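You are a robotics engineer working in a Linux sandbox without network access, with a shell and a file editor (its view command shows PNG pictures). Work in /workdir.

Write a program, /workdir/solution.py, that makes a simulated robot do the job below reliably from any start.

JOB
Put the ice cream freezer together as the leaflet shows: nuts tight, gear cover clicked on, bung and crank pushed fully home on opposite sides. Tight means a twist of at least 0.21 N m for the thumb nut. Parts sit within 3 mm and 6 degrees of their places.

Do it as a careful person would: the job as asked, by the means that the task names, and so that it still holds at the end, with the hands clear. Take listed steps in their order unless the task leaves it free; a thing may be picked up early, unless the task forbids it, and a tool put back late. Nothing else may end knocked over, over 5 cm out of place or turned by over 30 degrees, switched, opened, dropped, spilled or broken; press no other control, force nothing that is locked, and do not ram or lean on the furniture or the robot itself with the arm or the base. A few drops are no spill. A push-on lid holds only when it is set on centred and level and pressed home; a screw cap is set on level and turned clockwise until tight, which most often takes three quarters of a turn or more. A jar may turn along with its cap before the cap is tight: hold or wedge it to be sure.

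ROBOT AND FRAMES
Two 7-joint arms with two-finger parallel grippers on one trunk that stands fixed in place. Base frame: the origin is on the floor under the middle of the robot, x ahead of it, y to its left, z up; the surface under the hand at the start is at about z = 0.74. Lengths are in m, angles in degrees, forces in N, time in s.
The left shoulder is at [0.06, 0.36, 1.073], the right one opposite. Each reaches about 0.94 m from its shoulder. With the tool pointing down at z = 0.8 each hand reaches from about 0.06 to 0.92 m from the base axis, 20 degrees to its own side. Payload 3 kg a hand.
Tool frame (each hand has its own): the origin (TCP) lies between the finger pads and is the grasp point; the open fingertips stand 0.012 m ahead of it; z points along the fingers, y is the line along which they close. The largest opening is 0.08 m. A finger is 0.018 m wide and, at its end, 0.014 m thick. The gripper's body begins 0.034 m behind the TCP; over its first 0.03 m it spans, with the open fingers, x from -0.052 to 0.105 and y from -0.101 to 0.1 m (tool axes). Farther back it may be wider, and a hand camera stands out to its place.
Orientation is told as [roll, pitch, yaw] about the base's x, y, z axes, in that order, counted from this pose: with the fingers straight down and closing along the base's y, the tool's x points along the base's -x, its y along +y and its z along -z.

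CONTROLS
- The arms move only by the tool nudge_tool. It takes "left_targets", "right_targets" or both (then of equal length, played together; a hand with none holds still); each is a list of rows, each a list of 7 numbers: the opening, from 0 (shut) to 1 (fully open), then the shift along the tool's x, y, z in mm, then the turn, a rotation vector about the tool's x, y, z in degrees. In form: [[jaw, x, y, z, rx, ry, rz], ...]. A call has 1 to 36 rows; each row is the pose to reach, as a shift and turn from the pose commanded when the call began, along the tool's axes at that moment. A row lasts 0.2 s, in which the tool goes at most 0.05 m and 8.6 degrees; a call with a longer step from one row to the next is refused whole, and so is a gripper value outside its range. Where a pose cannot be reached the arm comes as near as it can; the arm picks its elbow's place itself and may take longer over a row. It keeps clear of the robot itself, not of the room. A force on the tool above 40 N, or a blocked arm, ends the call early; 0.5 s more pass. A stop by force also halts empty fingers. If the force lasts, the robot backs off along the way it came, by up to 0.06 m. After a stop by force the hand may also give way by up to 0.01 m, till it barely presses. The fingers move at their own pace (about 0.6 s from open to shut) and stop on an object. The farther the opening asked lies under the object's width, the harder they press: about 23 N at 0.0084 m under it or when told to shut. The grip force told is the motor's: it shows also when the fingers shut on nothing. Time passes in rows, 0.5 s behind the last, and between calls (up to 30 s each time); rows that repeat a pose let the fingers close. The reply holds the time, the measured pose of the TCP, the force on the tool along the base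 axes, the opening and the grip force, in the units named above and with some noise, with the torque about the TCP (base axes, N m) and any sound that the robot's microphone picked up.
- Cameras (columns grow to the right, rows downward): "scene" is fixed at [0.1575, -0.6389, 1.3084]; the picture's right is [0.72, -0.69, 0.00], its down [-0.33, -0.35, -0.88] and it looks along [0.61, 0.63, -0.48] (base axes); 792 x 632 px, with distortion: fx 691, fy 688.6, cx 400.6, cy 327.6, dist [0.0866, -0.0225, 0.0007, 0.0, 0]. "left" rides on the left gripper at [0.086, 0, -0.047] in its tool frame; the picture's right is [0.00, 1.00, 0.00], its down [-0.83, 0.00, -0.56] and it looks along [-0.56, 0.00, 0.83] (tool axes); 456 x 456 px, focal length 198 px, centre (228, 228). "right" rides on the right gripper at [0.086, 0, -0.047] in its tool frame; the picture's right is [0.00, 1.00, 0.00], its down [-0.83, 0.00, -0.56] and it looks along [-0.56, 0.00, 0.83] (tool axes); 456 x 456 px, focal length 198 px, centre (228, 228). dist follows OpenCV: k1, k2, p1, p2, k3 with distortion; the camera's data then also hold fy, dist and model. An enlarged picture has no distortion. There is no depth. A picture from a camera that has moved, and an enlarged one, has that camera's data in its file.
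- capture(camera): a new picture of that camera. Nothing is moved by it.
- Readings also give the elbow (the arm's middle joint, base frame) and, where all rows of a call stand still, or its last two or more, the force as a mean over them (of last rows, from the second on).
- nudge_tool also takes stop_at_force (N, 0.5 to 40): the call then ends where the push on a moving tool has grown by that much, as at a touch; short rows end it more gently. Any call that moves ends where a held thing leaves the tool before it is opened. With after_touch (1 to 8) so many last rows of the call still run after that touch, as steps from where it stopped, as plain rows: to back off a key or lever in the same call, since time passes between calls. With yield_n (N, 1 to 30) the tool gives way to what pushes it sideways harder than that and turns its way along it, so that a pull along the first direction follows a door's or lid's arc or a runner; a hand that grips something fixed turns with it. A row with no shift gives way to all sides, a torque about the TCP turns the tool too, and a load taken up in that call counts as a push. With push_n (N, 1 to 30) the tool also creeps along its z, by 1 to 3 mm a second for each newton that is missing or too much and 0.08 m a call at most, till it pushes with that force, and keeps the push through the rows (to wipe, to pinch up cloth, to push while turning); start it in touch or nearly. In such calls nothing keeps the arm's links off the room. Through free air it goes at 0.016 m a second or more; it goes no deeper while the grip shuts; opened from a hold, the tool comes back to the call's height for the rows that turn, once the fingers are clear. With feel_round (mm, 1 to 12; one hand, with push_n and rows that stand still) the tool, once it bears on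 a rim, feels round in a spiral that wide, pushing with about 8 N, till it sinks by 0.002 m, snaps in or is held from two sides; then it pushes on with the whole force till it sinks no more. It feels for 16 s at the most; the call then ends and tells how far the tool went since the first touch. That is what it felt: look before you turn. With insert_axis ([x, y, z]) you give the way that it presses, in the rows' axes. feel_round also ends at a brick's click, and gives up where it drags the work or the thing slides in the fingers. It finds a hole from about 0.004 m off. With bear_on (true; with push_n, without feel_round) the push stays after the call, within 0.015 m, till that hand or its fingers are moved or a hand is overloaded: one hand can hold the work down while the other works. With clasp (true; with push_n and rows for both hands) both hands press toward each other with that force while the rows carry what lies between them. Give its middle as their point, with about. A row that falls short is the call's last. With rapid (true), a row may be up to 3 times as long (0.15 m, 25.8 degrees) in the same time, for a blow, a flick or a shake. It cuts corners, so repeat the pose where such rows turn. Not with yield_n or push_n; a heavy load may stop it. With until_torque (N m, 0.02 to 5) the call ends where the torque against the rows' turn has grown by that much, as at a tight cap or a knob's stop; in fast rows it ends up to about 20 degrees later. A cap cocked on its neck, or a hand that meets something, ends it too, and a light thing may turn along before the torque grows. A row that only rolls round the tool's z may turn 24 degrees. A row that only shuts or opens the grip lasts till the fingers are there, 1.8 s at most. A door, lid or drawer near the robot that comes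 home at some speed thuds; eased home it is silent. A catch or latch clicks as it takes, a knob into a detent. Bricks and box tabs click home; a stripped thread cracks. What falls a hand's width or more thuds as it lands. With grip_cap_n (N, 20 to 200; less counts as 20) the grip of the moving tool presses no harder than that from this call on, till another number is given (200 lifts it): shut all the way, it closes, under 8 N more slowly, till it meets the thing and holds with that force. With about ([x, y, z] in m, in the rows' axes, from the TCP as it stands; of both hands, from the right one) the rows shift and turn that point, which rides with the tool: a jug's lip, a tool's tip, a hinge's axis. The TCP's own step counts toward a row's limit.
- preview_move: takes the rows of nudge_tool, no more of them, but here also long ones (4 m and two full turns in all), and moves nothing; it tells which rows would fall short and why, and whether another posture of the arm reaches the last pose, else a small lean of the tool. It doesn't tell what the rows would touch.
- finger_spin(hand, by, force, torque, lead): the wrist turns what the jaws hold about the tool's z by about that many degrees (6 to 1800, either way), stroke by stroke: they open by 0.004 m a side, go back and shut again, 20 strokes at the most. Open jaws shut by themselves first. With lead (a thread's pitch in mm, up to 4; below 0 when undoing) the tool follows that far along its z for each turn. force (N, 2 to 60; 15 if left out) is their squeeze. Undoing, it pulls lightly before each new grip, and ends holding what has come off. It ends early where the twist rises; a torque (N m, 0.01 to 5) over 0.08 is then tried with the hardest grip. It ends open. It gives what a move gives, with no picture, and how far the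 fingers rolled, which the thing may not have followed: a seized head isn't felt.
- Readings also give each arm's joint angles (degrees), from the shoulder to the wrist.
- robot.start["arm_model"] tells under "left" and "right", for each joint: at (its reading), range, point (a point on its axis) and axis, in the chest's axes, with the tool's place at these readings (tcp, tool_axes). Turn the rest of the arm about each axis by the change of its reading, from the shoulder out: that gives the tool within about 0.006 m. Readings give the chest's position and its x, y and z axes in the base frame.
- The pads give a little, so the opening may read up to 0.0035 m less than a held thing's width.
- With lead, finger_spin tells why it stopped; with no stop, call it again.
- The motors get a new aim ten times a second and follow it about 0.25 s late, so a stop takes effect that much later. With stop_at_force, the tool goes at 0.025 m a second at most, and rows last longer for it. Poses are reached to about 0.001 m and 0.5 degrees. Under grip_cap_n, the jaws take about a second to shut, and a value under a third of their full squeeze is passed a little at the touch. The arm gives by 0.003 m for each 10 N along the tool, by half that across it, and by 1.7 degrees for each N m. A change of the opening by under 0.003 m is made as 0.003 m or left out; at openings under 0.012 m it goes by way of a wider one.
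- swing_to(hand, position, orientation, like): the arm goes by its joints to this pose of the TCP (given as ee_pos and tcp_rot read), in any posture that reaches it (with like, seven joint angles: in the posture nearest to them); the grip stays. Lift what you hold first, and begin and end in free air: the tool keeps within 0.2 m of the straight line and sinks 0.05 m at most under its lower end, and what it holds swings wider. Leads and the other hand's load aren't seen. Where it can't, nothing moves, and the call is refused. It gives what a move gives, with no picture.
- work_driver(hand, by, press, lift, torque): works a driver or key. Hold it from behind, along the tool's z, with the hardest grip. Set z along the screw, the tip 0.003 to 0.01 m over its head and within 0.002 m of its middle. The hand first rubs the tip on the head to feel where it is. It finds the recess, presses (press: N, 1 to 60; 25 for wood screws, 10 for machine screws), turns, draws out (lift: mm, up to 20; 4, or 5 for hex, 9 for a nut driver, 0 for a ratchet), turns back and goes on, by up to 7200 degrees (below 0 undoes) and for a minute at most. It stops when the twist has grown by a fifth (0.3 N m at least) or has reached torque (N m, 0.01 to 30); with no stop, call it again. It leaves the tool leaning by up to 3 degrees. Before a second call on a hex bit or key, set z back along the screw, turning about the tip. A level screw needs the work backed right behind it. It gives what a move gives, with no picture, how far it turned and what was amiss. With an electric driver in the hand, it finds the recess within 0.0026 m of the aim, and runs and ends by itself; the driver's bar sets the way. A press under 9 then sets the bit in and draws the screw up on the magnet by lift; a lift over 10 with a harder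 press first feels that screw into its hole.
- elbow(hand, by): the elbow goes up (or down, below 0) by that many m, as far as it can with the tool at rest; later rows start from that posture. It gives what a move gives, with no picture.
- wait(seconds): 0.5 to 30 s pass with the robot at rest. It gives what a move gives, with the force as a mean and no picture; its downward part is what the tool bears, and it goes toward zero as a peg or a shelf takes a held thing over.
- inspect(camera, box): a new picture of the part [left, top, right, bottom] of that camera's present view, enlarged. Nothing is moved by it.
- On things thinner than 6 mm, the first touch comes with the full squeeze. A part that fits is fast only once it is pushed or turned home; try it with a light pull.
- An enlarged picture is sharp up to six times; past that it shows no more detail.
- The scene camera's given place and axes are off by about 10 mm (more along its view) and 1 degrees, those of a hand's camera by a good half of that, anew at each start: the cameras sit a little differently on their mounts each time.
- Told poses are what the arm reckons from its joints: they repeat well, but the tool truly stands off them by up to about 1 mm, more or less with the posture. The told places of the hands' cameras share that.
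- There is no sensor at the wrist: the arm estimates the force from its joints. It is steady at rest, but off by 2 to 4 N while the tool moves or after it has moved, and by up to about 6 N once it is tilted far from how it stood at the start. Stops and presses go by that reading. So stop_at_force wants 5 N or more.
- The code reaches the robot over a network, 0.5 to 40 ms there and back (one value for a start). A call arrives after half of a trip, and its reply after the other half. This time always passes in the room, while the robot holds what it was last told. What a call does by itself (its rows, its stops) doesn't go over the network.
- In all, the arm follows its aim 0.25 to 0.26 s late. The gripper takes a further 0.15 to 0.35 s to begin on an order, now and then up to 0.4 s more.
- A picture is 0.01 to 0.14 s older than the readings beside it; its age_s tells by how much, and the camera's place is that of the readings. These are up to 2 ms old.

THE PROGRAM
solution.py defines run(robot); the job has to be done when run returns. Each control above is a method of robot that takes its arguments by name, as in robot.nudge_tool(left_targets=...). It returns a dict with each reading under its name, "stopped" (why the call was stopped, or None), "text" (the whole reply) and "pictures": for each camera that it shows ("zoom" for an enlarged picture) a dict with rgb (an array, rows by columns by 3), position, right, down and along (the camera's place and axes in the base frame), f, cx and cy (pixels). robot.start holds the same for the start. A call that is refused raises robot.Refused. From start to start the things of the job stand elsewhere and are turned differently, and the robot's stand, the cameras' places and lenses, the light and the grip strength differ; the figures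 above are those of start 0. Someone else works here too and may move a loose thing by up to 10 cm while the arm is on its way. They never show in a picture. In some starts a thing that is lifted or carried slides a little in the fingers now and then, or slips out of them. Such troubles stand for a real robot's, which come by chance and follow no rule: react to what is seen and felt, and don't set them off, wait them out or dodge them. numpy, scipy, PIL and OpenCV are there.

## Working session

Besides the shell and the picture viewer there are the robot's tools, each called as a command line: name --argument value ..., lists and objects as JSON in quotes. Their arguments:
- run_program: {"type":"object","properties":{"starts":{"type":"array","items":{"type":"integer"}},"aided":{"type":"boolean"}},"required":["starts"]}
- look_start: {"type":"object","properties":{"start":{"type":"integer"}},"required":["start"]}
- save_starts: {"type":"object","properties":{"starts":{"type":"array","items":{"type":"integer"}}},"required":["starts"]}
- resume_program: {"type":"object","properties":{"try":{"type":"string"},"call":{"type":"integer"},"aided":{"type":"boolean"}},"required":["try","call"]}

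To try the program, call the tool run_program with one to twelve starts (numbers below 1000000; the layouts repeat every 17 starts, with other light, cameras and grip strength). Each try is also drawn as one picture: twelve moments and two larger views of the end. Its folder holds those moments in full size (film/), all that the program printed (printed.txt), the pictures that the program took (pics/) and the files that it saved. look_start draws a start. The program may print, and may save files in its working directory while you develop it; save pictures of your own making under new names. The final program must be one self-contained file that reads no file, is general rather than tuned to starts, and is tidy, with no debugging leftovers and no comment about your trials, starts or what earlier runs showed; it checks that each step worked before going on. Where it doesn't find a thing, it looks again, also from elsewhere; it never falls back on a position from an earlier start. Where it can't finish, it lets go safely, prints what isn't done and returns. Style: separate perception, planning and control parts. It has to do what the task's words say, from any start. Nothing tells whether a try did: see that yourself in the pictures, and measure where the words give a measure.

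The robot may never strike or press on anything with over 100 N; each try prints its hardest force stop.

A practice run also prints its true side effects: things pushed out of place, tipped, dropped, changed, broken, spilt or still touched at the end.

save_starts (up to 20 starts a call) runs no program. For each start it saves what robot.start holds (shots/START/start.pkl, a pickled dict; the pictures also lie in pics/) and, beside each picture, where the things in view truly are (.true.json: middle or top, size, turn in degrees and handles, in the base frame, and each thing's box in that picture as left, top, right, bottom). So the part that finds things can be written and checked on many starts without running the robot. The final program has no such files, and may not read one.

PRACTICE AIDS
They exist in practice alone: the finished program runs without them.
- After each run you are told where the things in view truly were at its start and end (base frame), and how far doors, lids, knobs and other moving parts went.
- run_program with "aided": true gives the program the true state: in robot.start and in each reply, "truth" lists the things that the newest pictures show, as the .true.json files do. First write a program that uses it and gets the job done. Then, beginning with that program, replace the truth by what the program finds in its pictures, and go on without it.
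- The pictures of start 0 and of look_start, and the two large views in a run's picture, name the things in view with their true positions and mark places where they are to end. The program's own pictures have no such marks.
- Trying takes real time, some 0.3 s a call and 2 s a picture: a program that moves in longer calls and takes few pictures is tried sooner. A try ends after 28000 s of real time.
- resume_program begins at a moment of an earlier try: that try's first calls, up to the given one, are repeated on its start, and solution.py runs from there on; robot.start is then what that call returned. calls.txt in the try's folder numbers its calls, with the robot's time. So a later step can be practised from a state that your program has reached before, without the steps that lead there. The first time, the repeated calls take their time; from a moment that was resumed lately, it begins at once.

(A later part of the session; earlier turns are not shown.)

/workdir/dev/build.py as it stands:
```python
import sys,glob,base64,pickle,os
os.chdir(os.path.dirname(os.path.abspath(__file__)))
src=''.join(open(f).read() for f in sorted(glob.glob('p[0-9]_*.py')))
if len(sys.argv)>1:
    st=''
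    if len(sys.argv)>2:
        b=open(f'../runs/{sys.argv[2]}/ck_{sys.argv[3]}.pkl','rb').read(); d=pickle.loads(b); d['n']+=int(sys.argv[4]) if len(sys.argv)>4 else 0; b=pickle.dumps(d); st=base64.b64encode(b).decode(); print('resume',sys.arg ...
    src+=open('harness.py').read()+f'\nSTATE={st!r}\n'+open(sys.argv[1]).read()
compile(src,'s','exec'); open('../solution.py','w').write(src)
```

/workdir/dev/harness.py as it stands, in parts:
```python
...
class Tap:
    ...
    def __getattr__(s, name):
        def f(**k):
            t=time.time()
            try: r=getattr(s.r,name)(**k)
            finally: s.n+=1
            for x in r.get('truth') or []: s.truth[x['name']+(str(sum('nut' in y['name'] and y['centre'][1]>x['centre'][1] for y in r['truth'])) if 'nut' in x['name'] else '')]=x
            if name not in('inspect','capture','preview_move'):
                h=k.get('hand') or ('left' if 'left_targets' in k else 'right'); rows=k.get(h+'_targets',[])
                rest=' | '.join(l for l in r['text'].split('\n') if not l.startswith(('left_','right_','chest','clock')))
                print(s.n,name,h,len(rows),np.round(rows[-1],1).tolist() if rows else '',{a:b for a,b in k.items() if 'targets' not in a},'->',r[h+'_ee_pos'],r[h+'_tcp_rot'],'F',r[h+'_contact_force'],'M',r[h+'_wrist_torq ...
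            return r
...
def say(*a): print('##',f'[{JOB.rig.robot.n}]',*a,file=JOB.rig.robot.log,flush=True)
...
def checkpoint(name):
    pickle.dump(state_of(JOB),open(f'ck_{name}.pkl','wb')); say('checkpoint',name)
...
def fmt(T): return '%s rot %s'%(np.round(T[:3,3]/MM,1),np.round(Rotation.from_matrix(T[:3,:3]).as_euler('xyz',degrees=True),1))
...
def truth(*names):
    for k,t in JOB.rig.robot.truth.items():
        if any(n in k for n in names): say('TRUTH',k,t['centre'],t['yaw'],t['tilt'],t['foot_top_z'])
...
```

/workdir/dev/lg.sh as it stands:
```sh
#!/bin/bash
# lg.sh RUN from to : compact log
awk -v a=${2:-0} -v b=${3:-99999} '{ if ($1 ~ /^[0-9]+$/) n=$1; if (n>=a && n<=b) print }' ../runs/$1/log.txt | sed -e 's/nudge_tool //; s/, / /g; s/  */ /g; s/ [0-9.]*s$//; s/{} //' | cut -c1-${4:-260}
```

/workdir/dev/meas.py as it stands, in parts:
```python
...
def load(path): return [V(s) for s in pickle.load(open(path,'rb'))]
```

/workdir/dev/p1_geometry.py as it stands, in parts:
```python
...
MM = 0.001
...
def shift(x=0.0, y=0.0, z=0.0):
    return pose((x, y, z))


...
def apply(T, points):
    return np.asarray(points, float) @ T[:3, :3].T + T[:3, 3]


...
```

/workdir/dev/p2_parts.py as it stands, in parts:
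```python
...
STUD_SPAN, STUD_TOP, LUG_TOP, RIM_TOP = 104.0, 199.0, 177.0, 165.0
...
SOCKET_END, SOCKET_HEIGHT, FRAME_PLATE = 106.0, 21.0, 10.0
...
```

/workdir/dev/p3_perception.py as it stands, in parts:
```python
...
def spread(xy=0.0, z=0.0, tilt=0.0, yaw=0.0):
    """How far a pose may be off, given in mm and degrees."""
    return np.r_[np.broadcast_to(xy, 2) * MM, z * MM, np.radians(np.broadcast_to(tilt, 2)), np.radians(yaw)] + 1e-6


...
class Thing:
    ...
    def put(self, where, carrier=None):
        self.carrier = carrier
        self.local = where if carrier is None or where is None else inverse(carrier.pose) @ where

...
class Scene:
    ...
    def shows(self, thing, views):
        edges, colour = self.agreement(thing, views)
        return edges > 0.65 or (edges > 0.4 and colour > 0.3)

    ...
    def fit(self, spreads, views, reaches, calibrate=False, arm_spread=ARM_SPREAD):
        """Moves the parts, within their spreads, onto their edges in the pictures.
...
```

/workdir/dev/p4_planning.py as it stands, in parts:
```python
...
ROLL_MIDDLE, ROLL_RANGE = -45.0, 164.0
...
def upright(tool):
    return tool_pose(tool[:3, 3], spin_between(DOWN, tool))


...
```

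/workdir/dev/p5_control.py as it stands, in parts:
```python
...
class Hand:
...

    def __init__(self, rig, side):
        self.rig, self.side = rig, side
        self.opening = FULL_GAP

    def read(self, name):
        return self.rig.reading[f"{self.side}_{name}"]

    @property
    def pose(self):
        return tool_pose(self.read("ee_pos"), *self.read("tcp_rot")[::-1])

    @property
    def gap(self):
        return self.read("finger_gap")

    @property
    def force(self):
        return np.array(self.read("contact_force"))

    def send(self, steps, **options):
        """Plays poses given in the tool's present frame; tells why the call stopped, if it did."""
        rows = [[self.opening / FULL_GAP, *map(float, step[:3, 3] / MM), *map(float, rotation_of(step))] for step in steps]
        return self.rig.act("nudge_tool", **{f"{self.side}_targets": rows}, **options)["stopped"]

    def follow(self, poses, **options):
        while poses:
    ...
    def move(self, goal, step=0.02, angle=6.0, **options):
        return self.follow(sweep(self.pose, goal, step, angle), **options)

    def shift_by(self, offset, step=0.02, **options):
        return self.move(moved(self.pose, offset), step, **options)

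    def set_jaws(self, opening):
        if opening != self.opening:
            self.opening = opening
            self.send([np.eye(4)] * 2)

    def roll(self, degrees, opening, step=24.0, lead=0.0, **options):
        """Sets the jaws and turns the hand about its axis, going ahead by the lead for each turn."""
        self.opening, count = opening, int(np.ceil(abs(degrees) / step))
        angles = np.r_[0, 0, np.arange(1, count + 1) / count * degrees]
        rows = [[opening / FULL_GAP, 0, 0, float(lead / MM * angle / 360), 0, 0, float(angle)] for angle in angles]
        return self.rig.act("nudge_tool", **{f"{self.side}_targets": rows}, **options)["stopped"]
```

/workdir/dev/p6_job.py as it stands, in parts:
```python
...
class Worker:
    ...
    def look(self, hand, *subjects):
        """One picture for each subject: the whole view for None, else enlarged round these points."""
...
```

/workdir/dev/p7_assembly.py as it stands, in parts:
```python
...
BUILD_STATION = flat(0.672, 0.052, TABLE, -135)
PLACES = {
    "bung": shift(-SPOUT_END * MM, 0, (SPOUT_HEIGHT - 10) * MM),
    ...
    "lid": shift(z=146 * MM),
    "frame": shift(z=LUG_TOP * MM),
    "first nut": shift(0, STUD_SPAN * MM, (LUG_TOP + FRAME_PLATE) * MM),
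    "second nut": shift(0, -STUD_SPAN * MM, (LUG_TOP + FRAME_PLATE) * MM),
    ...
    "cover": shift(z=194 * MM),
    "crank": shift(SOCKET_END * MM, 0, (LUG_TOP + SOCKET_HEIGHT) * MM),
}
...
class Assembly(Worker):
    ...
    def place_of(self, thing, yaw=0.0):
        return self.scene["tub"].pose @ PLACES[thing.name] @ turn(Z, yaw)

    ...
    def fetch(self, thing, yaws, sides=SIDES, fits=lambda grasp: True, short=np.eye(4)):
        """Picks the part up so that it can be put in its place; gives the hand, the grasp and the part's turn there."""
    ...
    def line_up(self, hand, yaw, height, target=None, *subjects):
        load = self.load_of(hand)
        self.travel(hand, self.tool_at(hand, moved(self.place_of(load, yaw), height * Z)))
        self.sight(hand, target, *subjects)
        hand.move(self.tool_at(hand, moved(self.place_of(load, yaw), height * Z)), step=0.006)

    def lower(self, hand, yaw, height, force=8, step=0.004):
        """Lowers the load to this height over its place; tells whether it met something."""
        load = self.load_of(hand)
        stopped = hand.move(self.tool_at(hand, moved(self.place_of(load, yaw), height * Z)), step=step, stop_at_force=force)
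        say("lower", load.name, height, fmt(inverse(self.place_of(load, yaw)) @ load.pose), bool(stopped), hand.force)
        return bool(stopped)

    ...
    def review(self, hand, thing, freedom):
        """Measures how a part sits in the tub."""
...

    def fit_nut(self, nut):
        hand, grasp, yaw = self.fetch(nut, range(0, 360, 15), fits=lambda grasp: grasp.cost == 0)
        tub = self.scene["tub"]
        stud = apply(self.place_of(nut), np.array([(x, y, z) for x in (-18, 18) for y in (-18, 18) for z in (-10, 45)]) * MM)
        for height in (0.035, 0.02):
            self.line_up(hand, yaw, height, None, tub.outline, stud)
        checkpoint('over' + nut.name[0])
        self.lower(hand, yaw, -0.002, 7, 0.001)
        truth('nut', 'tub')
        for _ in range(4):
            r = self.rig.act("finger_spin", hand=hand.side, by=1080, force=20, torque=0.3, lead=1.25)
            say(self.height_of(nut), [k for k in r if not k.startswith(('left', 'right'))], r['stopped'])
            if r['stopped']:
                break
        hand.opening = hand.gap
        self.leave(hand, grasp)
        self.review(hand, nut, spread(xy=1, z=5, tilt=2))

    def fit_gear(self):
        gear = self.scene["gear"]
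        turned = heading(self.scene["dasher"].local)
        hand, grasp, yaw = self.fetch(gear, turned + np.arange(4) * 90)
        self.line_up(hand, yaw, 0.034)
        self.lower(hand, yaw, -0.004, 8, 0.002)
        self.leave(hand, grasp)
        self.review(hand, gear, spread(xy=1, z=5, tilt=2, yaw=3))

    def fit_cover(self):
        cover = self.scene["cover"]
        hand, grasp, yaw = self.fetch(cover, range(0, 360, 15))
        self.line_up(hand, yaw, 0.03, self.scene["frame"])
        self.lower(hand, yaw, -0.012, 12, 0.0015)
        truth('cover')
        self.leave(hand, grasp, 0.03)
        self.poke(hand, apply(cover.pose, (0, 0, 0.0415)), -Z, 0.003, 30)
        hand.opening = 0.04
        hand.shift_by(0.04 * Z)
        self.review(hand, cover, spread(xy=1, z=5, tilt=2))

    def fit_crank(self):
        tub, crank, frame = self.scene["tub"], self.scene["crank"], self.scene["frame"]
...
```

```bash
cd /workdir/dev; ./lg.sh 026_start1 0 999 200
```

```text
## [325] replay off by [0. 0.9]
326 right 14 [0.4 0.0 0.0 -0.0 0.0 0.0 -286.4] -> [0.7471 -0.0156 0.94] [0.1 0.0 -148.4] F [-2.1 0.9 0.1] M [-0.12 -0.24 0.0] gap 0.0366 right joints allow a turn about the tool's z of: [320.0 -30.0]
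327 right 3 [0.0 0.0 0.0 0.0 0.0 0.0 15.0] -> [0.7474 -0.0161 0.9402] [0.0 0.0 -164.1] F [0.5 -2.4 -0.4] M [0.13 -0.17 0.04] gap 0.027 right joints allow a turn about the tool's z of: [300.0 -50.0]
328 right 14 [0.0 0.0 0.0 0.8 0.0 0.0 275.0] {'until_torque': 0.28} -> [0.747 -0.0157 0.9402] [0.0 0.0 138.0] F [0.5 -2.8 0.5] M [0.29 -0.25 -0.21] gap 0.0263 stopped in row 6 (right hand): the torque
329 right 6 [0.0 0.0 0.0 0.0 0.0 0.0 0.0] -> [0.747 -0.0156 0.9402] [0.0 0.0 137.9] F [1.7 -1.6 0.4] M [0.27 -0.25 -0.23] gap 0.0259 right joints allow a turn about the tool's z of: [240.0 -110.0]
## [329] 0 -110.7 [0.29 -0.25 -0.21] [0.27 -0.25 -0.23] [ 1.7 -1.6 0.4] 0.0259 38.8 stopped in row 6 (right hand): the torque grew by the amount asked; the commanded pose is now the measured one
## [330] nut [747.9 -16.9 928.3] rot [-0.5 0.2 47.3] tcp [747. -15.6 940.2] rot [180. 0. -42.1] -110.6
## [330] TRUTH wooden freezer tub [0.669 0.052 0.839] -133.0 0 [0.74 0.939]
## [330] TRUTH thumb nut1 [0.748 -0.017 0.935] 20.0 0 [0.928 0.943]
## [330] checkpoint stall
331 right 3 [0.0 0.0 0.0 0.0 0.0 0.0 5.0] -> [0.747 -0.0155 0.94] [0.0 -0.1 133.4] F [-1.3 -0.8 0.6] M [0.09 0.14 0.01] gap 0.0255 right joints allow a turn about the tool's z of: [240.0 -110.0]
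332 right 6 [0.0 0.0 0.0 0.0 0.0 0.0 0.0] -> [0.747 -0.0155 0.94] [0.0 -0.1 133.2] F [-3.3 -0.5 1.5] M [0.08 0.19 -0.1] gap 0.0255 right joints allow a turn about the tool's z of: [240.0 -110.0]
## [332] 0 -106.3 0.01 -0.1 [-3.3 -0.5 1.5] 0.0255
## [333] TRUTH wooden freezer tub [0.669 0.052 0.839] -133.0 0 [0.74 0.939]
## [333] TRUTH thumb nut1 [0.748 -0.017 0.935] 20.0 0 [0.928 0.943]
334 right 3 [0.0 0.0 0.0 0.0 0.0 0.0 5.0] -> [0.7465 -0.0164 0.9399] [0.1 -0.1 129.3] F [-4.2 0.0 0.0] M [0.22 -0.44 0.41] gap 0.0255 right joints allow a turn about the tool's z of: [230.0 -120.0]
335 right 6 [0.0 0.0 0.0 0.0 0.0 0.0 0.0] -> [0.7466 -0.0164 0.9399] [0.1 -0.1 128.9] F [-7.2 -1.2 1.3] M [0.17 -0.38 0.22] gap 0.0255 right joints allow a turn about the tool's z of: [230.0 -120.0]
## [335] 1 -102.4 0.41 0.22 [-7.2 -1.2 1.3] 0.0255
## [336] TRUTH wooden freezer tub [0.67 0.052 0.839] -133.0 0 [0.74 0.939]
## [336] TRUTH thumb nut1 [0.747 -0.017 0.935] 19.0 0 [0.928 0.943]
337 right 3 [0.0 0.0 0.0 0.0 0.0 0.0 5.0] -> [0.747 -0.0173 0.9399] [0.1 -0.1 124.3] F [-5.0 -3.0 0.5] M [0.19 -0.39 0.44] gap 0.0263 right joints allow a turn about the tool's z of: [230.0 -120.0]
338 right 6 [0.0 0.0 0.0 0.0 0.0 0.0 0.0] -> [0.7471 -0.0173 0.9399] [0.1 -0.1 123.9] F [-4.7 -3.0 0.6] M [0.17 -0.49 0.25] gap 0.0263 right joints allow a turn about the tool's z of: [230.0 -120.0]
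## [338] 2 -97.7 0.44 0.25 [-4.7 -3. 0.6] 0.0263
## [339] TRUTH wooden freezer tub [0.67 0.052 0.839] -134.0 0 [0.74 0.939]
## [339] TRUTH thumb nut1 [0.747 -0.017 0.935] 18.0 0 [0.928 0.943]
340 right 3 [0.0 0.0 0.0 0.0 0.0 0.0 5.0] -> [0.747 -0.0172 0.9399] [0.1 0.0 119.1] F [-5.2 -4.3 1.2] M [0.14 0.01 0.42] gap 0.0266 right joints allow a turn about the tool's z of: [220.0 -130.0]
341 right 6 [0.0 0.0 0.0 0.0 0.0 0.0 0.0] -> [0.7472 -0.0171 0.9398] [0.0 0.0 118.8] F [-3.2 -3.7 0.0] M [0.12 0.07 0.3] gap 0.0266 right joints allow a turn about the tool's z of: [220.0 -130.0]
## [341] 3 -92.8 0.42 0.3 [-3.2 -3.7 0. ] 0.0266
## [342] TRUTH wooden freezer tub [0.67 0.052 0.839] -134.0 0 [0.74 0.939]
## [342] TRUTH thumb nut1 [0.747 -0.017 0.935] 18.0 0 [0.928 0.943]
343 right 3 [0.0 0.0 0.0 0.0 0.0 0.0 5.0] -> [0.7472 -0.0167 0.9399] [0.1 0.0 113.8] F [-1.5 -0.3 -1.4] M [0.06 -0.21 0.32] gap 0.027 right joints allow a turn about the tool's z of: [220.0 -130.0]
344 right 6 [0.0 0.0 0.0 0.0 0.0 0.0 0.0] -> [0.747 -0.0168 0.9399] [0.0 0.0 113.4] F [0.3 0.5 -1.4] M [0.12 -0.44 0.1] gap 0.027 right joints allow a turn about the tool's z of: [220.0 -130.0]
## [344] 4 -87.7 0.32 0.1 [ 0.3 0.5 -1.4] 0.027
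## [345] TRUTH wooden freezer tub [0.67 0.052 0.839] -134.0 0 [0.74 0.939]
## [345] TRUTH thumb nut1 [0.747 -0.017 0.935] 18.0 0 [0.928 0.943]
346 right 3 [0.0 0.0 0.0 0.0 0.0 0.0 5.0] -> [0.747 -0.0168 0.9399] [0.1 0.0 108.6] F [-3.2 -3.3 -0.1] M [0.13 -0.04 0.19] gap 0.0274 right joints allow a turn about the tool's z of: [210.0 -140.0]
347 right 6 [0.0 0.0 0.0 0.0 0.0 0.0 0.0] -> [0.7471 -0.0167 0.9399] [0.0 0.0 108.4] F [-3.5 -3.3 -0.3] M [0.21 -0.27 0.12] gap 0.0274 right joints allow a turn about the tool's z of: [210.0 -140.0]
## [347] 5 -82.8 0.19 0.12 [-3.5 -3.3 -0.3] 0.0274
## [348] TRUTH wooden freezer tub [0.67 0.052 0.839] -134.0 0 [0.74 0.939]
## [348] TRUTH thumb nut1 [0.747 -0.017 0.935] 17.0 0 [0.928 0.943]
349 right 3 [0.0 0.0 0.0 0.0 0.0 0.0 5.0] -> [0.7472 -0.0167 0.94] [0.0 0.0 103.8] F [0.5 0.5 -0.2] M [0.0 -0.16 0.15] gap 0.0274 right joints allow a turn about the tool's z of: [210.0 -140.0]
350 right 6 [0.0 0.0 0.0 0.0 0.0 0.0 0.0] -> [0.7471 -0.0168 0.94] [0.1 0.0 103.3] F [-3.2 -0.8 1.1] M [-0.07 -0.03 -0.06] gap 0.0274 right joints allow a turn about the tool's z of: [210.0 -140.0]
## [350] 6 -78.2 0.15 -0.06 [-3.2 -0.8 1.1] 0.0274
## [351] TRUTH wooden freezer tub [0.67 0.052 0.839] -134.0 0 [0.74 0.939]
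## [351] TRUTH thumb nut1 [0.747 -0.018 0.935] 17.0 0 [0.928 0.943]
352 right 3 [0.0 0.0 0.0 0.0 0.0 0.0 5.0] -> [0.747 -0.0162 0.9399] [0.1 0.0 98.4] F [0.5 0.8 -1.3] M [-0.04 -0.19 0.04] gap 0.027 right joints allow a turn about the tool's z of: [200.0 -150.0]
353 right 6 [0.0 0.0 0.0 0.0 0.0 0.0 0.0] -> [0.747 -0.0162 0.9399] [0.1 0.0 98.2] F [-0.4 0.3 -1.2] M [0.01 -0.33 -0.05] gap 0.027 right joints allow a turn about the tool's z of: [200.0 -150.0]
## [353] 7 -73.1 0.04 -0.05 [-0.4 0.3 -1.2] 0.027
## [354] TRUTH wooden freezer tub [0.67 0.052 0.839] -134.0 0 [0.74 0.939]
## [354] TRUTH thumb nut1 [0.747 -0.018 0.935] 17.0 0 [0.928 0.943]
355 right 2 [0.4 0.0 0.0 0.0 0.0 0.0 0.0] -> [0.747 -0.0162 0.9399] [0.0 0.0 98.2] F [-1.0 0.4 -0.8] M [-0.09 -0.09 0.08] gap 0.0359 right joints allow a turn about the tool's z of: [200.0 -150.0]
356 right 6 [0.4 0.0 0.0 0.0 0.0 0.0 0.0] -> [0.747 -0.0162 0.94] [0.0 0.0 98.2] F [-1.0 0.4 -0.9] M [-0.06 -0.1 0.09] gap 0.0359 right joints allow a turn about the tool's z of: [200.0 -150.0]
## [356] [-0.06 -0.1 0.09]
## [357] nut [747.3 -18.2 928.2] rot [-0.5 0.2 47.3] tcp [747. -16.2 940. ] rot [180. 0. -81.8] -72.9
## [357] TRUTH wooden freezer tub [0.67 0.052 0.839] -134.0 0 [0.74 0.939]
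## [357] TRUTH thumb nut1 [0.747 -0.018 0.935] 17.0 0 [0.928 0.943]
## [357] TRUTH wooden freezer tub [0.67 0.052 0.839] -134.0 0 [0.74 0.939]
## [357] real s 103
```

```bash
cd /workdir/dev; sed -n '/^def experiment/,$p' ../runs/024_start1/solution.py; ./lg.sh 024_start1 0 999 200 | grep -v '^#  agree' | head -50; ./lg.sh 025_start1 0 264 160 | grep '^## '; head -5 ../runs/020_start0/calls.txt; grep -h -o 'grip_force: [0-9.]*' -r ../runs/*/printed.txt ../runs/*/log.txt | sort | uniq -c | sort -k3 -n | tail
```

```text
def experiment(j):
    sc=j.scene; tub=sc['tub']; nut=sc['first nut']; h=j.hands['right']
    yaw=heading(inverse(j.place_of(nut))@nut.pose)
    j.lower(h,yaw,-0.002,7,0.001)
    nut.put(nut.pose); 
    def J7(): return h.read('joint angles')[6]
    def see():
        v=j.look(h,nut.outline); sc.fit({nut:spread(xy=2,z=2)},v,(3,2,1,.6),arm_spread=1e-6); sc.shows(nut,v); say('nut',fmt(nut.pose),'tcp',fmt(h.pose),J7()); return nut.position
    h.set_jaws(.036); say(J7(),Posture.of('right',h.pose).roll)
    h.roll(-20,.036); say(J7())
    a=see(); h.roll(180 if J7()<-45 else -180,.036); b=see()
    c=(a+b)/2; h.move(pose(np.r_[c[:2],c[2]+.0125],upright(h.pose)[:3,:3]),step=.003)
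    sg=np.sign((lambda a:(h.roll(20,.036),J7()-a)[1])(J7())); say('sign',sg)
    h.roll(sg*(-45-sg*150-J7()),.036)
    for k in range(8):
        st=h.roll(290,0,lead=.00125,until_torque=.15); say(k,J7(),h.read('wrist_torque'),h.force,h.gap,st)
        if st: break
        h.roll(-290,.036)
    see(); checkpoint('snug')
    if st:
        for k in range(14):
            if abs(J7()+45)>150 and sg*(J7()+45)>0: h.roll(-200,.036)
            h.roll(8,0,step=4); say(k,J7(),h.read('wrist_torque'),h.force,h.gap); 
            if k%4==3: j.look(h,nut.outline); truth('nut1')
    h.set_jaws(.036); say(h.read('wrist_torque')); see(); truth('nut1','tub')
## [222] replay off by [0.3 0.2]
223 right 23 [0.0 0.1 0.6 22.5 0.1 -0.4 -0.0] {'stop_at_force': 7} -> [0.7483 -0.0167 0.9469] [0.3 0.6 137.2] F [-1.3 0.4 -1.0] M [0.02 -0.12 0.07] gap 0.0274 stopped in row 16 (right hand): the force
## [223] lower first nut -0.002 [0.1 0.1 6.3] rot [-0.4 0.1 0. ] True [-1.3 0.4 -1. ]
224 right 2 [0.4 0.0 0.0 0.0 0.0 0.0 0.0] -> [0.7483 -0.0167 0.9469] [0.3 0.6 137.2] F [-0.5 0.4 -0.1] M [0.05 -0.12 0.05] gap 0.0363 right joints allow a turn about the tool's z of: [240.0 -110.0]
## [224] -110.7 -65.28111440279702
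225 right 3 [0.4 0.0 0.0 -0.0 0.0 0.0 -20.0] -> [0.7483 -0.0167 0.947] [0.2 0.2 157.5] F [-0.8 0.0 0.0] M [0.11 -0.15 -0.05] gap 0.0363 right joints allow a turn about the tool's z of: [260.0 -90.0]
## [225] -130.0
# agree first nut [0.96 0.94] [747.4 -16.3 934.4] rot [-0.5 0.2 47.3] v1
## [226] nut [747.4 -16.3 934.4] rot [-0.5 0.2 47.3] tcp [748.3 -16.7 947. ] rot [179.8 -0.2 -22.5] -130.0
227 right 10 [0.4 0.0 0.0 0.0 0.0 0.0 180.0] -> [0.748 -0.0174 0.947] [-0.3 -0.1 -23.0] F [0.4 0.7 1.6] M [0.0 0.05 -0.06] gap 0.0363 right joints allow a turn about the tool's z of: [80.0 -270.0]
# agree first nut [0.96 0.91] [746.9 -16.5 934.5] rot [-0.5 0.2 47.3] v2
## [228] nut [746.9 -16.5 934.5] rot [-0.5 0.2 47.3] tcp [748. -17.4 947. ] rot [-179.7 0.1 157. ] 41.3
229 right 1 [0.4 1.2 0.6 0.1 -0.3 0.1 0.0] -> [0.7472 -0.0161 0.9472] [-0.3 -0.1 -22.9] F [-0.5 0.0 -0.5] M [0.08 -0.12 0.0] gap 0.0363 right joints allow a turn about the tool's z of: [80.0 -270.0]
230 right 3 [0.4 0.0 0.0 0.0 0.0 0.0 20.0] -> [0.7471 -0.0159 0.9466] [-0.1 -0.2 -43.0] F [0.5 0.5 0.3] M [-0.06 0.02 0.01] gap 0.0363 right joints allow a turn about the tool's z of: [60.0 -290.0]
## [230] sign 1.0
231 right 13 [0.4 0.0 0.0 -0.0 0.0 0.0 -255.5] -> [0.7474 -0.0157 0.9467] [0.1 -0.1 -146.8] F [-0.9 0.6 -0.9] M [-0.04 -0.07 -0.01] gap 0.0363 right joints allow a turn about the tool's z of: [320.0 -
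232 right 15 [0.0 0.0 0.0 1.0 0.0 0.0 290.0] {'until_torque': 0.15} -> [0.7471 -0.0157 0.9462] [0.0 0.0 111.1] F [0.0 -0.9 0.8] M [0.08 -0.1 0.05] gap 0.0255 stopped in row 7 (right hand): the torque 
## [232] 0 -85.8 [0.08 -0.1 0.05] [ 0. -0.9 0.8] 0.0255 stopped in row 7 (right hand): the torque grew by the amount asked; the commanded pose is now the measured one
# agree first nut [0.95 0.94] [747.6 -17. 934.1] rot [-0.5 0.2 47.3] v3
## [233] nut [747.6 -17. 934.1] rot [-0.5 0.2 47.3] tcp [747.1 -15.7 946.2] rot [-180. 0. -68.9] -85.8
## [233] checkpoint snug
234 right 4 [0.0 0.0 0.0 0.0 0.0 0.0 8.0] -> [0.7471 -0.0157 0.9461] [0.0 0.0 103.0] F [-1.8 1.6 1.0] M [-0.17 -0.23 0.07] gap 0.0255 right joints allow a turn about the tool's z of: [210.0 -140.0]
## [234] 0 -78.1 [-0.17 -0.23 0.07] [-1.8 1.6 1. ] 0.0255
235 right 4 [0.0 0.0 0.0 0.0 0.0 0.0 8.0] -> [0.7471 -0.0157 0.9461] [0.0 0.0 95.2] F [0.1 -0.7 -0.4] M [0.1 -0.12 -0.08] gap 0.0255 right joints allow a turn about the tool's z of: [200.0 -150.0]
## [235] 1 -70.7 [0.1 -0.12 -0.08] [ 0.1 -0.7 -0.4] 0.0255
236 right 4 [0.0 0.0 0.0 0.0 0.0 0.0 8.0] -> [0.7471 -0.0157 0.9461] [0.0 0.0 87.1] F [-0.7 -1.2 -1.3] M [0.11 -0.13 -0.07] gap 0.0255 right joints allow a turn about the tool's z of: [190.0 -160.0]
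## [236] 2 -63.0 [0.11 -0.13 -0.07] [-0.7 -1.2 -1.3] 0.0255
237 right 4 [0.0 0.0 0.0 0.0 0.0 0.0 8.0] -> [0.7471 -0.0157 0.9461] [0.0 0.0 79.1] F [-1.7 0.7 -0.9] M [0.02 -0.3 0.06] gap 0.0255 right joints allow a turn about the tool's z of: [180.0 -160.0]
## [237] 3 -55.3 [0.02 -0.3 0.06] [-1.7 0.7 -0.9] 0.0255
## [238] TRUTH thumb nut1 [0.747 -0.016 0.941] -78.0 0 [0.934 0.949]
239 right 4 [0.0 0.0 0.0 0.0 0.0 0.0 8.0] -> [0.7472 -0.0159 0.9459] [0.0 0.0 70.9] F [0.9 -1.0 0.2] M [0.01 0.05 0.08] gap 0.0255 right joints allow a turn about the tool's z of: [180.0 -170.0]
## [239] 4 -47.5 [0.01 0.05 0.08] [ 0.9 -1. 0.2] 0.0255
240 right 4 [0.0 0.0 0.0 0.0 0.0 0.0 8.0] -> [0.7472 -0.0159 0.9459] [0.0 0.0 63.0] F [-0.9 1.0 0.9] M [-0.07 -0.12 -0.04] gap 0.0255 right joints allow a turn about the tool's z of: [170.0 -180.0]
## [240] 5 -40.0 [-0.07 -0.12 -0.04] [-0.9 1. 0.9] 0.0255
241 right 4 [0.0 0.0 0.0 0.0 0.0 0.0 8.0] -> [0.7472 -0.0159 0.9459] [0.0 0.0 55.1] F [-1.9 1.1 0.3] M [-0.02 -0.16 0.09] gap 0.0255 right joints allow a turn about the tool's z of: [160.0 -190.0]
## [241] 6 -32.4 [-0.02 -0.16 0.09] [-1.9 1.1 0.3] 0.0255
242 right 4 [0.0 0.0 0.0 0.0 0.0 0.0 8.0] -> [0.7472 -0.0159 0.9459] [0.0 0.0 47.0] F [-1.5 -0.6 -0.4] M [0.09 -0.25 -0.03] gap 0.0255 right joints allow a turn about the tool's z of: [150.0 -200.0]
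## [242] 7 -24.7 [0.09 -0.25 -0.03] [-1.5 -0.6 -0.4] 0.0255
## [243] TRUTH thumb nut1 [0.747 -0.016 0.941] -110.0 0 [0.934 0.949]
244 right 4 [0.0 0.0 0.0 0.0 0.0 0.0 8.0] -> [0.7472 -0.0159 0.9459] [0.0 0.0 39.0] F [-0.5 0.4 -0.1] M [0.0 -0.1 -0.04] gap 0.0255 right joints allow a turn about the tool's z of: [140.0 -200.0]
## [244] 8 -17.2 [0.0 -0.1 -0.04] [-0.5 0.4 -0.1] 0.0255
245 right 4 [0.0 0.0 0.0 0.0 0.0 0.0 8.0] -> [0.7472 -0.0159 0.9458] [0.0 0.0 31.0] F [-0.8 -0.7 0.4] M [0.07 -0.09 0.01] gap 0.0255 right joints allow a turn about the tool's z of: [140.0 -210.0]
## [245] 9 -9.5 [0.07 -0.09 0.01] [-0.8 -0.7 0.4] 0.0255
246 right 4 [0.0 0.0 0.0 0.0 0.0 0.0 8.0] -> [0.7471 -0.0159 0.9458] [0.0 0.0 23.0] F [-1.3 -0.5 0.3] M [-0.05 -0.17 0.04] gap 0.0255 right joints allow a turn about the tool's z of: [130.0 -220.0]
## [246] 10 -1.8 [-0.05 -0.17 0.04] [-1.3 -0.5 0.3] 0.0255
247 right 4 [0.0 0.0 0.0 0.0 0.0 0.0 8.0] -> [0.7471 -0.0159 0.9458] [0.0 0.0 15.0] F [-0.1 0.5 -0.4] M [0.04 -0.09 -0.08] gap 0.0255 right joints allow a turn about the tool's z of: [120.0 -230.0]
## [247] 11 5.8 [0.04 -0.09 -0.08] [-0.1 0.5 -0.4] 0.0255
## [248] TRUTH thumb nut1 [0.747 -0.016 0.941] -142.0 0 [0.933 0.948]
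249 right 4 [0.0 0.0 0.0 0.0 0.0 0.0 8.0] -> [0.7471 -0.0159 0.9458] [0.0 0.0 6.8] F [-3.3 1.4 -0.7] M [-0.08 -0.34 0.1] gap 0.0255 right joints allow a turn about the tool's z of: [110.0 -240.0]
## [249] 12 12.7 [-0.08 -0.34 0.1] [-3.3 1.4 -0.7] 0.0255
## [233] replay off by [0.1 0.2]
## [237] 0 86.2 [0.08 -0.1 -0.09] [0.08 -0.1 -0.07] [-0.1 -3.2 -1. ] 0.0274 None
## [238] nut [746.4 -17.1 932.7] rot [-0.5 0.2 47.3] tcp [747.2 -16.6 944.9] rot [180. 0.2 109.9] 86.2
## [238] TRUTH thumb nut1 [0.747 -0.016 0.94] 24.0 0 [0.933 0.948]
## [242] 1 94.6 [-0.01 -0.07 0.1] [0.01 -0.06 0.07] [-0.2 -0.3 1.1] 0.027 None
## [243] nut [746.4 -17.2 932. ] rot [-0.5 0.2 47.3] tcp [746.9 -16. 944.4] rot [180. 0. 101.4] 94.6
## [243] TRUTH thumb nut1 [0.747 -0.016 0.94] 93.0 0 [0.932 0.947]
## [247] 2 95.0 [0.05 -0.09 -0.05] [0.04 -0.04 -0.05] [-0.7 -0.7 -0.9] 0.0255 None
## [248] nut [746.5 -17.2 930.9] rot [-0.5 0.2 47.3] tcp [746.9 -15.9 943.1] rot [-179.7 0. 100.8] 94.9
## [248] TRUTH thumb nut1 [0.747 -0.016 0.939] 169.0 0 [0.931 0.946]
## [252] 3 94.5 [0.18 -0.14 0.03] [0.17 -0.14 0.0] [-1. -2. 1.3] 0.0274 None
## [253] nut [746.4 -17.4 930.3] rot [-0.5 0.2 47.3] tcp [747.1 -16.1 942. ] rot [179.9 0. 101. ] 94.4
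## [253] TRUTH thumb nut1 [0.747 -0.016 0.938] -121.0 0 [0.93 0.946]
## [257] 4 95.2 [0.01 -0.16 -0.07] [0.03 -0.11 -0.05] [ 1.5 0. -0.2] 0.0255 None
## [258] nut [746.3 -17.2 929.3] rot [-0.5 0.2 47.3] tcp [746.9 -15.9 941.2] rot [180. 0. 100.3] 95.2
## [258] TRUTH thumb nut1 [0.747 -0.016 0.937] -58.0 0 [0.93 0.945]
## [262] 5 95.2 [-0.02 -0.25 -0.09] [-0.08 -0.07 -0.08] [-0.2 1.9 0.9] 0.027 None
## [263] nut [746.3 -17.4 928.7] rot [-0.5 0.2 47.3] tcp [746.9 -16.4 940. ] rot [180. 0. 100.5] 95.2
## [263] TRUTH thumb nut1 [0.747 -0.016 0.936] 13.0 0 [0.929 0.944]
## [263] checkpoint snug
1 3.4 s nudge_tool
2 5.5 s nudge_tool
3 5.5 s capture
4 5.5 s inspect
5 8.0 s nudge_tool
      6 grip_force: 0.0
      3 grip_force: 0.1
      1 grip_force: 0.2
```

```bash
cd /workdir/dev; python3 -c "
import pickle
d=pickle.load(open('../shots/1/start.pkl','rb'))
print([k for k in d])
for s in ('left','right'):
    m=d['arm_model'][s]
    print(s, m if not isinstance(m,dict) else {k:(v if k!='joints' else '') for k,v in m.items()})
    for j in m['joints']: print('  ',j)
"; cat load.py
```

```text
['stopped', 'text', 'clock', 'left_ee_pos', 'left_tcp_rot', 'left_contact_force', 'left_wrist_torque', 'left_finger_gap', 'left_grip_force', 'left_joint angles', 'left_elbow', 'right_ee_pos', 'right_tcp_rot', 'right_contact_force', 'right_wrist_torque', 'right_finger_gap', 'right_grip_force', 'right_joint angles', 'right_elbow', 'chest position', 'chest axes', 'pictures', 'arm_model']
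left {'at': [17.2, -7.86, 4.78, 121.06, 0.69, 66.78, 21.6], 'range': [[-164.0, 164.0], [-99.0, 99.0], [-164.0, 164.0], [6.0, 174.0], [-164.0, 164.0], [-33.0, 179.0], [-209.0, 119.0]], 'point': [[0.06, 0.36, 0.0], [0.06, 0.36, 0.0], [0.0187, 0.3728, 0.313], [0.0945, 0.3421, 0.3243], [0.4523, 0.1989, 0.2486], [0.4523, 0.1989, 0.2486], [0.5341, 0.1665, 0.1416]], 'axis': [[0.0, 0.0, -1.0], [0.2957, 0.9553, 0.0], [0.1306, -0.0404, -0.9906], [0.3736, 0.9275, 0.0114], [-0.8541, 0.3391, 0.3944], [0.3691, 0.9294, 0.0003], [0.0, -0.0003, 1.0]], 'slides': [False, False, False, False, False, False, False], 'tcp': [0.5341, 0.1665, 0.0416], 'tool_axes': [[-1.0, 0.0011, 0.0], [0.0011, 1.0, 0.0003], [0.0, 0.0003, -1.0]]}
import glob,os
D=os.path.dirname(os.path.abspath(__file__))
for _f in sorted(glob.glob(D+'/p[0-9]_*.py')): exec(compile(open(_f).read(),_f,'exec'))Traceback (most recent call last):
  File "<string>", line 8, in <module>
    for j in m['joints']: print('  ',j)
             ~^^^^^^^^^^
KeyError: 'joints'
```

```bash
cd /workdir/dev; python3 -c "
import pickle
d=pickle.load(open('../shots/1/start.pkl','rb'))
m=d['arm_model']['right']
for k,v in m.items(): print(k,v)
"; grep -n 'left 1[0-9] ' ../runs/023_start1/log.txt | head -3
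```

```text
at [10.42, -15.14, 8.59, 135.34, 2.61, 59.7, 17.4]
range [[-164.0, 164.0], [-99.0, 99.0], [-164.0, 164.0], [6.0, 174.0], [-164.0, 164.0], [-33.0, 179.0], [-209.0, 119.0]]
point [[0.06, -0.36, 0.0], [0.06, -0.36, 0.0], [-0.0211, -0.3749, 0.305], [0.0541, -0.3486, 0.3263], [0.4089, -0.2334, 0.2035], [0.4089, -0.2334, 0.2035], [0.4928, -0.2071, 0.0964]]
axis [[0.0, 0.0, 1.0], [-0.1809, 0.9835, 0.0], [-0.2568, -0.0472, 0.9653], [-0.3207, 0.9464, -0.039], [0.8235, 0.2582, -0.5052], [-0.299, 0.9542, 0.0003], [-0.0008, 0.0001, -1.0]]
slides [False, False, False, False, False, False, False]
tcp [0.4927, -0.207, -0.0036]
tool_axes [[-1.0, 0.0, 0.0008], [0.0, 1.0, 0.0001], [-0.0008, 0.0001, -1.0]]
2:158 nudge_tool left 12 [0.6, 203.6, -187.3, 160.0, -0.2, 0.1, -12.2] {} -> [0.6672, 0.3315, 0.8423] [0.1, -0.1, -120.3] F [0.8, -1.2, -0.7] M [0.04, 0.17, 0.01] gap 0.05    2.9s
11:167 nudge_tool left 19 [0.0, -236.7, 144.5, -187.0, 0.2, -0.3, -2.5] {} -> [0.6712, 0.0522, 0.993] [-0.1, -0.3, -117.9] F [-0.5, -0.2, -1.4] M [-0.05, -0.09, 0.07] gap 0.0285    8.0s
15:171 nudge_tool left 16 [0.0, 0.5, 0.3, 46.2, -0.2, -0.1, 0.4] {'stop_at_force': 8} -> [0.6703, 0.0535, 0.9472] [-0.3, 0.3, -117.8] F [0.7, 1.0, -0.4] M [-0.04, 0.07, 0.15] gap 0.0285    6.3s
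```

```bash
cd /workdir/dev; python3 - <<'EOF'
import re
s=open('p5_control.py').read()
s=s.replace('''    def send(self, steps''','''    @property
    def twist(self):
        """The torque on the tool against a turn about its z."""
        return -float(self.pose[:3, 2] @ self.read("wrist_torque"))

    @property
    def wound(self):
        """How far the wrist is turned about the tool's z from the middle of its range."""
        return (self.read("joint angles")[6] - ROLL_MIDDLE) * (1 if self.side == "right" else -1)

    def send(self, steps''')
open('p5_control.py','w').write(s)
s=open('p7_assembly.py').read()
s=s.replace('"frame": shift(z=LUG_TOP * MM)','"frame": shift(z=FRAME_SEAT * MM)').replace('(LUG_TOP + FRAME_PLATE)','(FRAME_SEAT + FRAME_PLATE)').replace('(LUG_TOP + SOCKET_HEIGHT)','(FRAME_SEAT + SOCKET_HEIGHT)')
s=s.replace('PLACES = {','FRAME_SEAT = 178.0\nPLACES = {')
a=s.index('    def fit_nut'); b=s.index('    def fit_gear')
s=s[:a]+'''    def fit_nut(self, nut):
        hand, grasp, yaw = self.fetch(nut, range(0, 360, 15), fits=lambda grasp: grasp.cost == 0)
        tub = self.scene["tub"]
        stud = apply(self.place_of(nut), np.array([(x, y, z) for x in (-18, 18) for y in (-18, 18) for z in (-10, 45)]) * MM)
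        for height in (0.035, 0.02):
            self.line_up(hand, yaw, height, None, tub.outline, stud)
        self.lower(hand, yaw, -0.002, 7, 0.001)
        nut.put(nut.pose, tub)
        self.tighten(hand, nut)

    def see_nut(self, hand, nut):
        views = self.look(hand, nut.outline)
        self.scene.fit({nut: spread(xy=2, z=2)}, views, (3, 2, 1, 0.6), arm_spread=1e-6)
        say('nut', self.scene.shows(nut, views), fmt(nut.local), hand.wound)
        return nut.position

    def tighten(self, hand, nut):
        hand.roll(30 - hand.wound, 0.036)
        first = self.see_nut(hand, nut)
        hand.roll(-180, 0.036)
        middle = (first + self.see_nut(hand, nut)) / 2
        hand.move(pose(middle + 0.0125 * Z, upright(hand.pose)[:3, :3]), step=0.003)
        for _ in range(12):
            hand.roll(-150 - hand.wound, 0.036)
            hand.roll(15, 0.0)
            stopped = hand.roll(285, 0.0, lead=0.001, until_torque=0.28)
            say('stroke', hand.wound, hand.gap, hand.twist, hand.read('grip_force'))
            if stopped and self.holds_fast(hand):
                break
        hand.set_jaws(0.04)
        self.see_nut(hand, nut); truth('tub', 'nut')
        hand.shift_by(0.015 * Z, step=0.008)
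        hand.shift_by(0.045 * Z)

    def holds_fast(self, hand):
        if hand.wound > 85:
            hand.roll(-90, 0.036)
        twists = []
        for _ in range(9):
            hand.roll(7, 0.0, step=3.5)
            twists.append(hand.twist)
        say('twists', np.round(twists, 2))
        return sorted(twists)[-2] > 0.24

'''+s[b:]
open('p7_assembly.py','w').write(s)
s=open('harness.py').read()
s=s.replace("'gap',r[h+'_finger_gap'],","'gap',r[h+'_finger_gap'],r[h+'_grip_force'],").replace("('left_','right_','chest','clock')","('left_','right_','chest','clock','left joints allow','right joints allow')")
open('harness.py','w').write(s)
EOF
cat > x.py <<'EOF'
def experiment(j):
    sc=j.scene; tub=sc['tub']; nut=sc['first nut']; h=j.hands['right']
    nut.put(j.place_of(nut),tub)
    j.tighten(h,nut)
    j.review(h,sc['frame'],spread(xy=1,z=1,yaw=1))
    checkpoint('nut1')
    j.fit_nut(sc['second nut'])
    checkpoint('nut2')
    j.fit_gear()
    checkpoint('gear')
    j.fit_cover()
    checkpoint('cover')
    j.fit_crank()
EOF
python3 build.py x.py 025_start1 snug 62
```

```text
resume 025_start1 call 325
```

resume_program --try "025_start1" --call 325 --aided true

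```text
start 1: the program ran to its end; ended at 786 s after 151 calls; force stops 0; side effects: ic nut0 on the floor; picture: runs/027_start1/film.png
truly, at the start (base frame, m): wooden freezer tub middle [0.806, 0.104, 0.839], turned -84.0 degrees; cream can middle [0.8, 0.302, 0.81], turned -78.0 degrees; dasher middle [0.79, 0.429, 0.841], turned -96.0 degrees; can lid middle [0.666, 0.331, 0.754], turned -91.0 degrees; gear frame middle [0.747, -0.123, 0.755], turned -82.0 degrees; drive gear middle [0.587, 0.436, 0.751], turned -82.0 degrees; freezer crank middle [0.684, -0.297, 0.752], turned -68.0 degrees; wooden bung middle [0.592, 0.221, 0.75], turned -92.0 degrees; gear cover middle [0.838, -0.323, 0.761], turned -13.0 degrees; thumb nut middle [0.595, 0.16, 0.747], turned -4.0 degrees; thumb nut middle [0.584, 0.031, 0.747], turned -2.0 degrees
truly, at the end (base frame, m): wooden freezer tub middle [0.666, 0.058, 0.839], turned -133.0 degrees; cream can middle [0.668, 0.061, 0.824], turned -91.0 degrees; dasher middle [0.668, 0.062, 0.855], turned -131.0 degrees; can lid middle [0.667, 0.061, 0.9], turned -96.0 degrees; gear frame middle [0.644, 0.035, 0.933], turned -133.0 degrees; drive gear middle [0.586, 0.439, 0.751], turned -80.0 degrees; freezer crank middle [0.684, -0.297, 0.752], turned -68.0 degrees; wooden bung middle [0.742, 0.141, 0.845], turned -133.0 degrees; gear cover middle [0.838, -0.323, 0.761], turned -13.0 degrees; thumb nut middle [0.485, -0.219, 0.013], turned -170.0 degrees; thumb nut middle [0.745, -0.01, 0.935], turned 23.0 degrees; dasher block middle [0.79, 0.429, 0.751], turned -96.0 degrees
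476 Trouble('the gear is not in the hand') ['fit_gear:1819', 'fetch:1612', 'pick_up:1485', 'choose:1609', 'set_aside:1524', 'pick_up:1489', 'check_load:1480']
```

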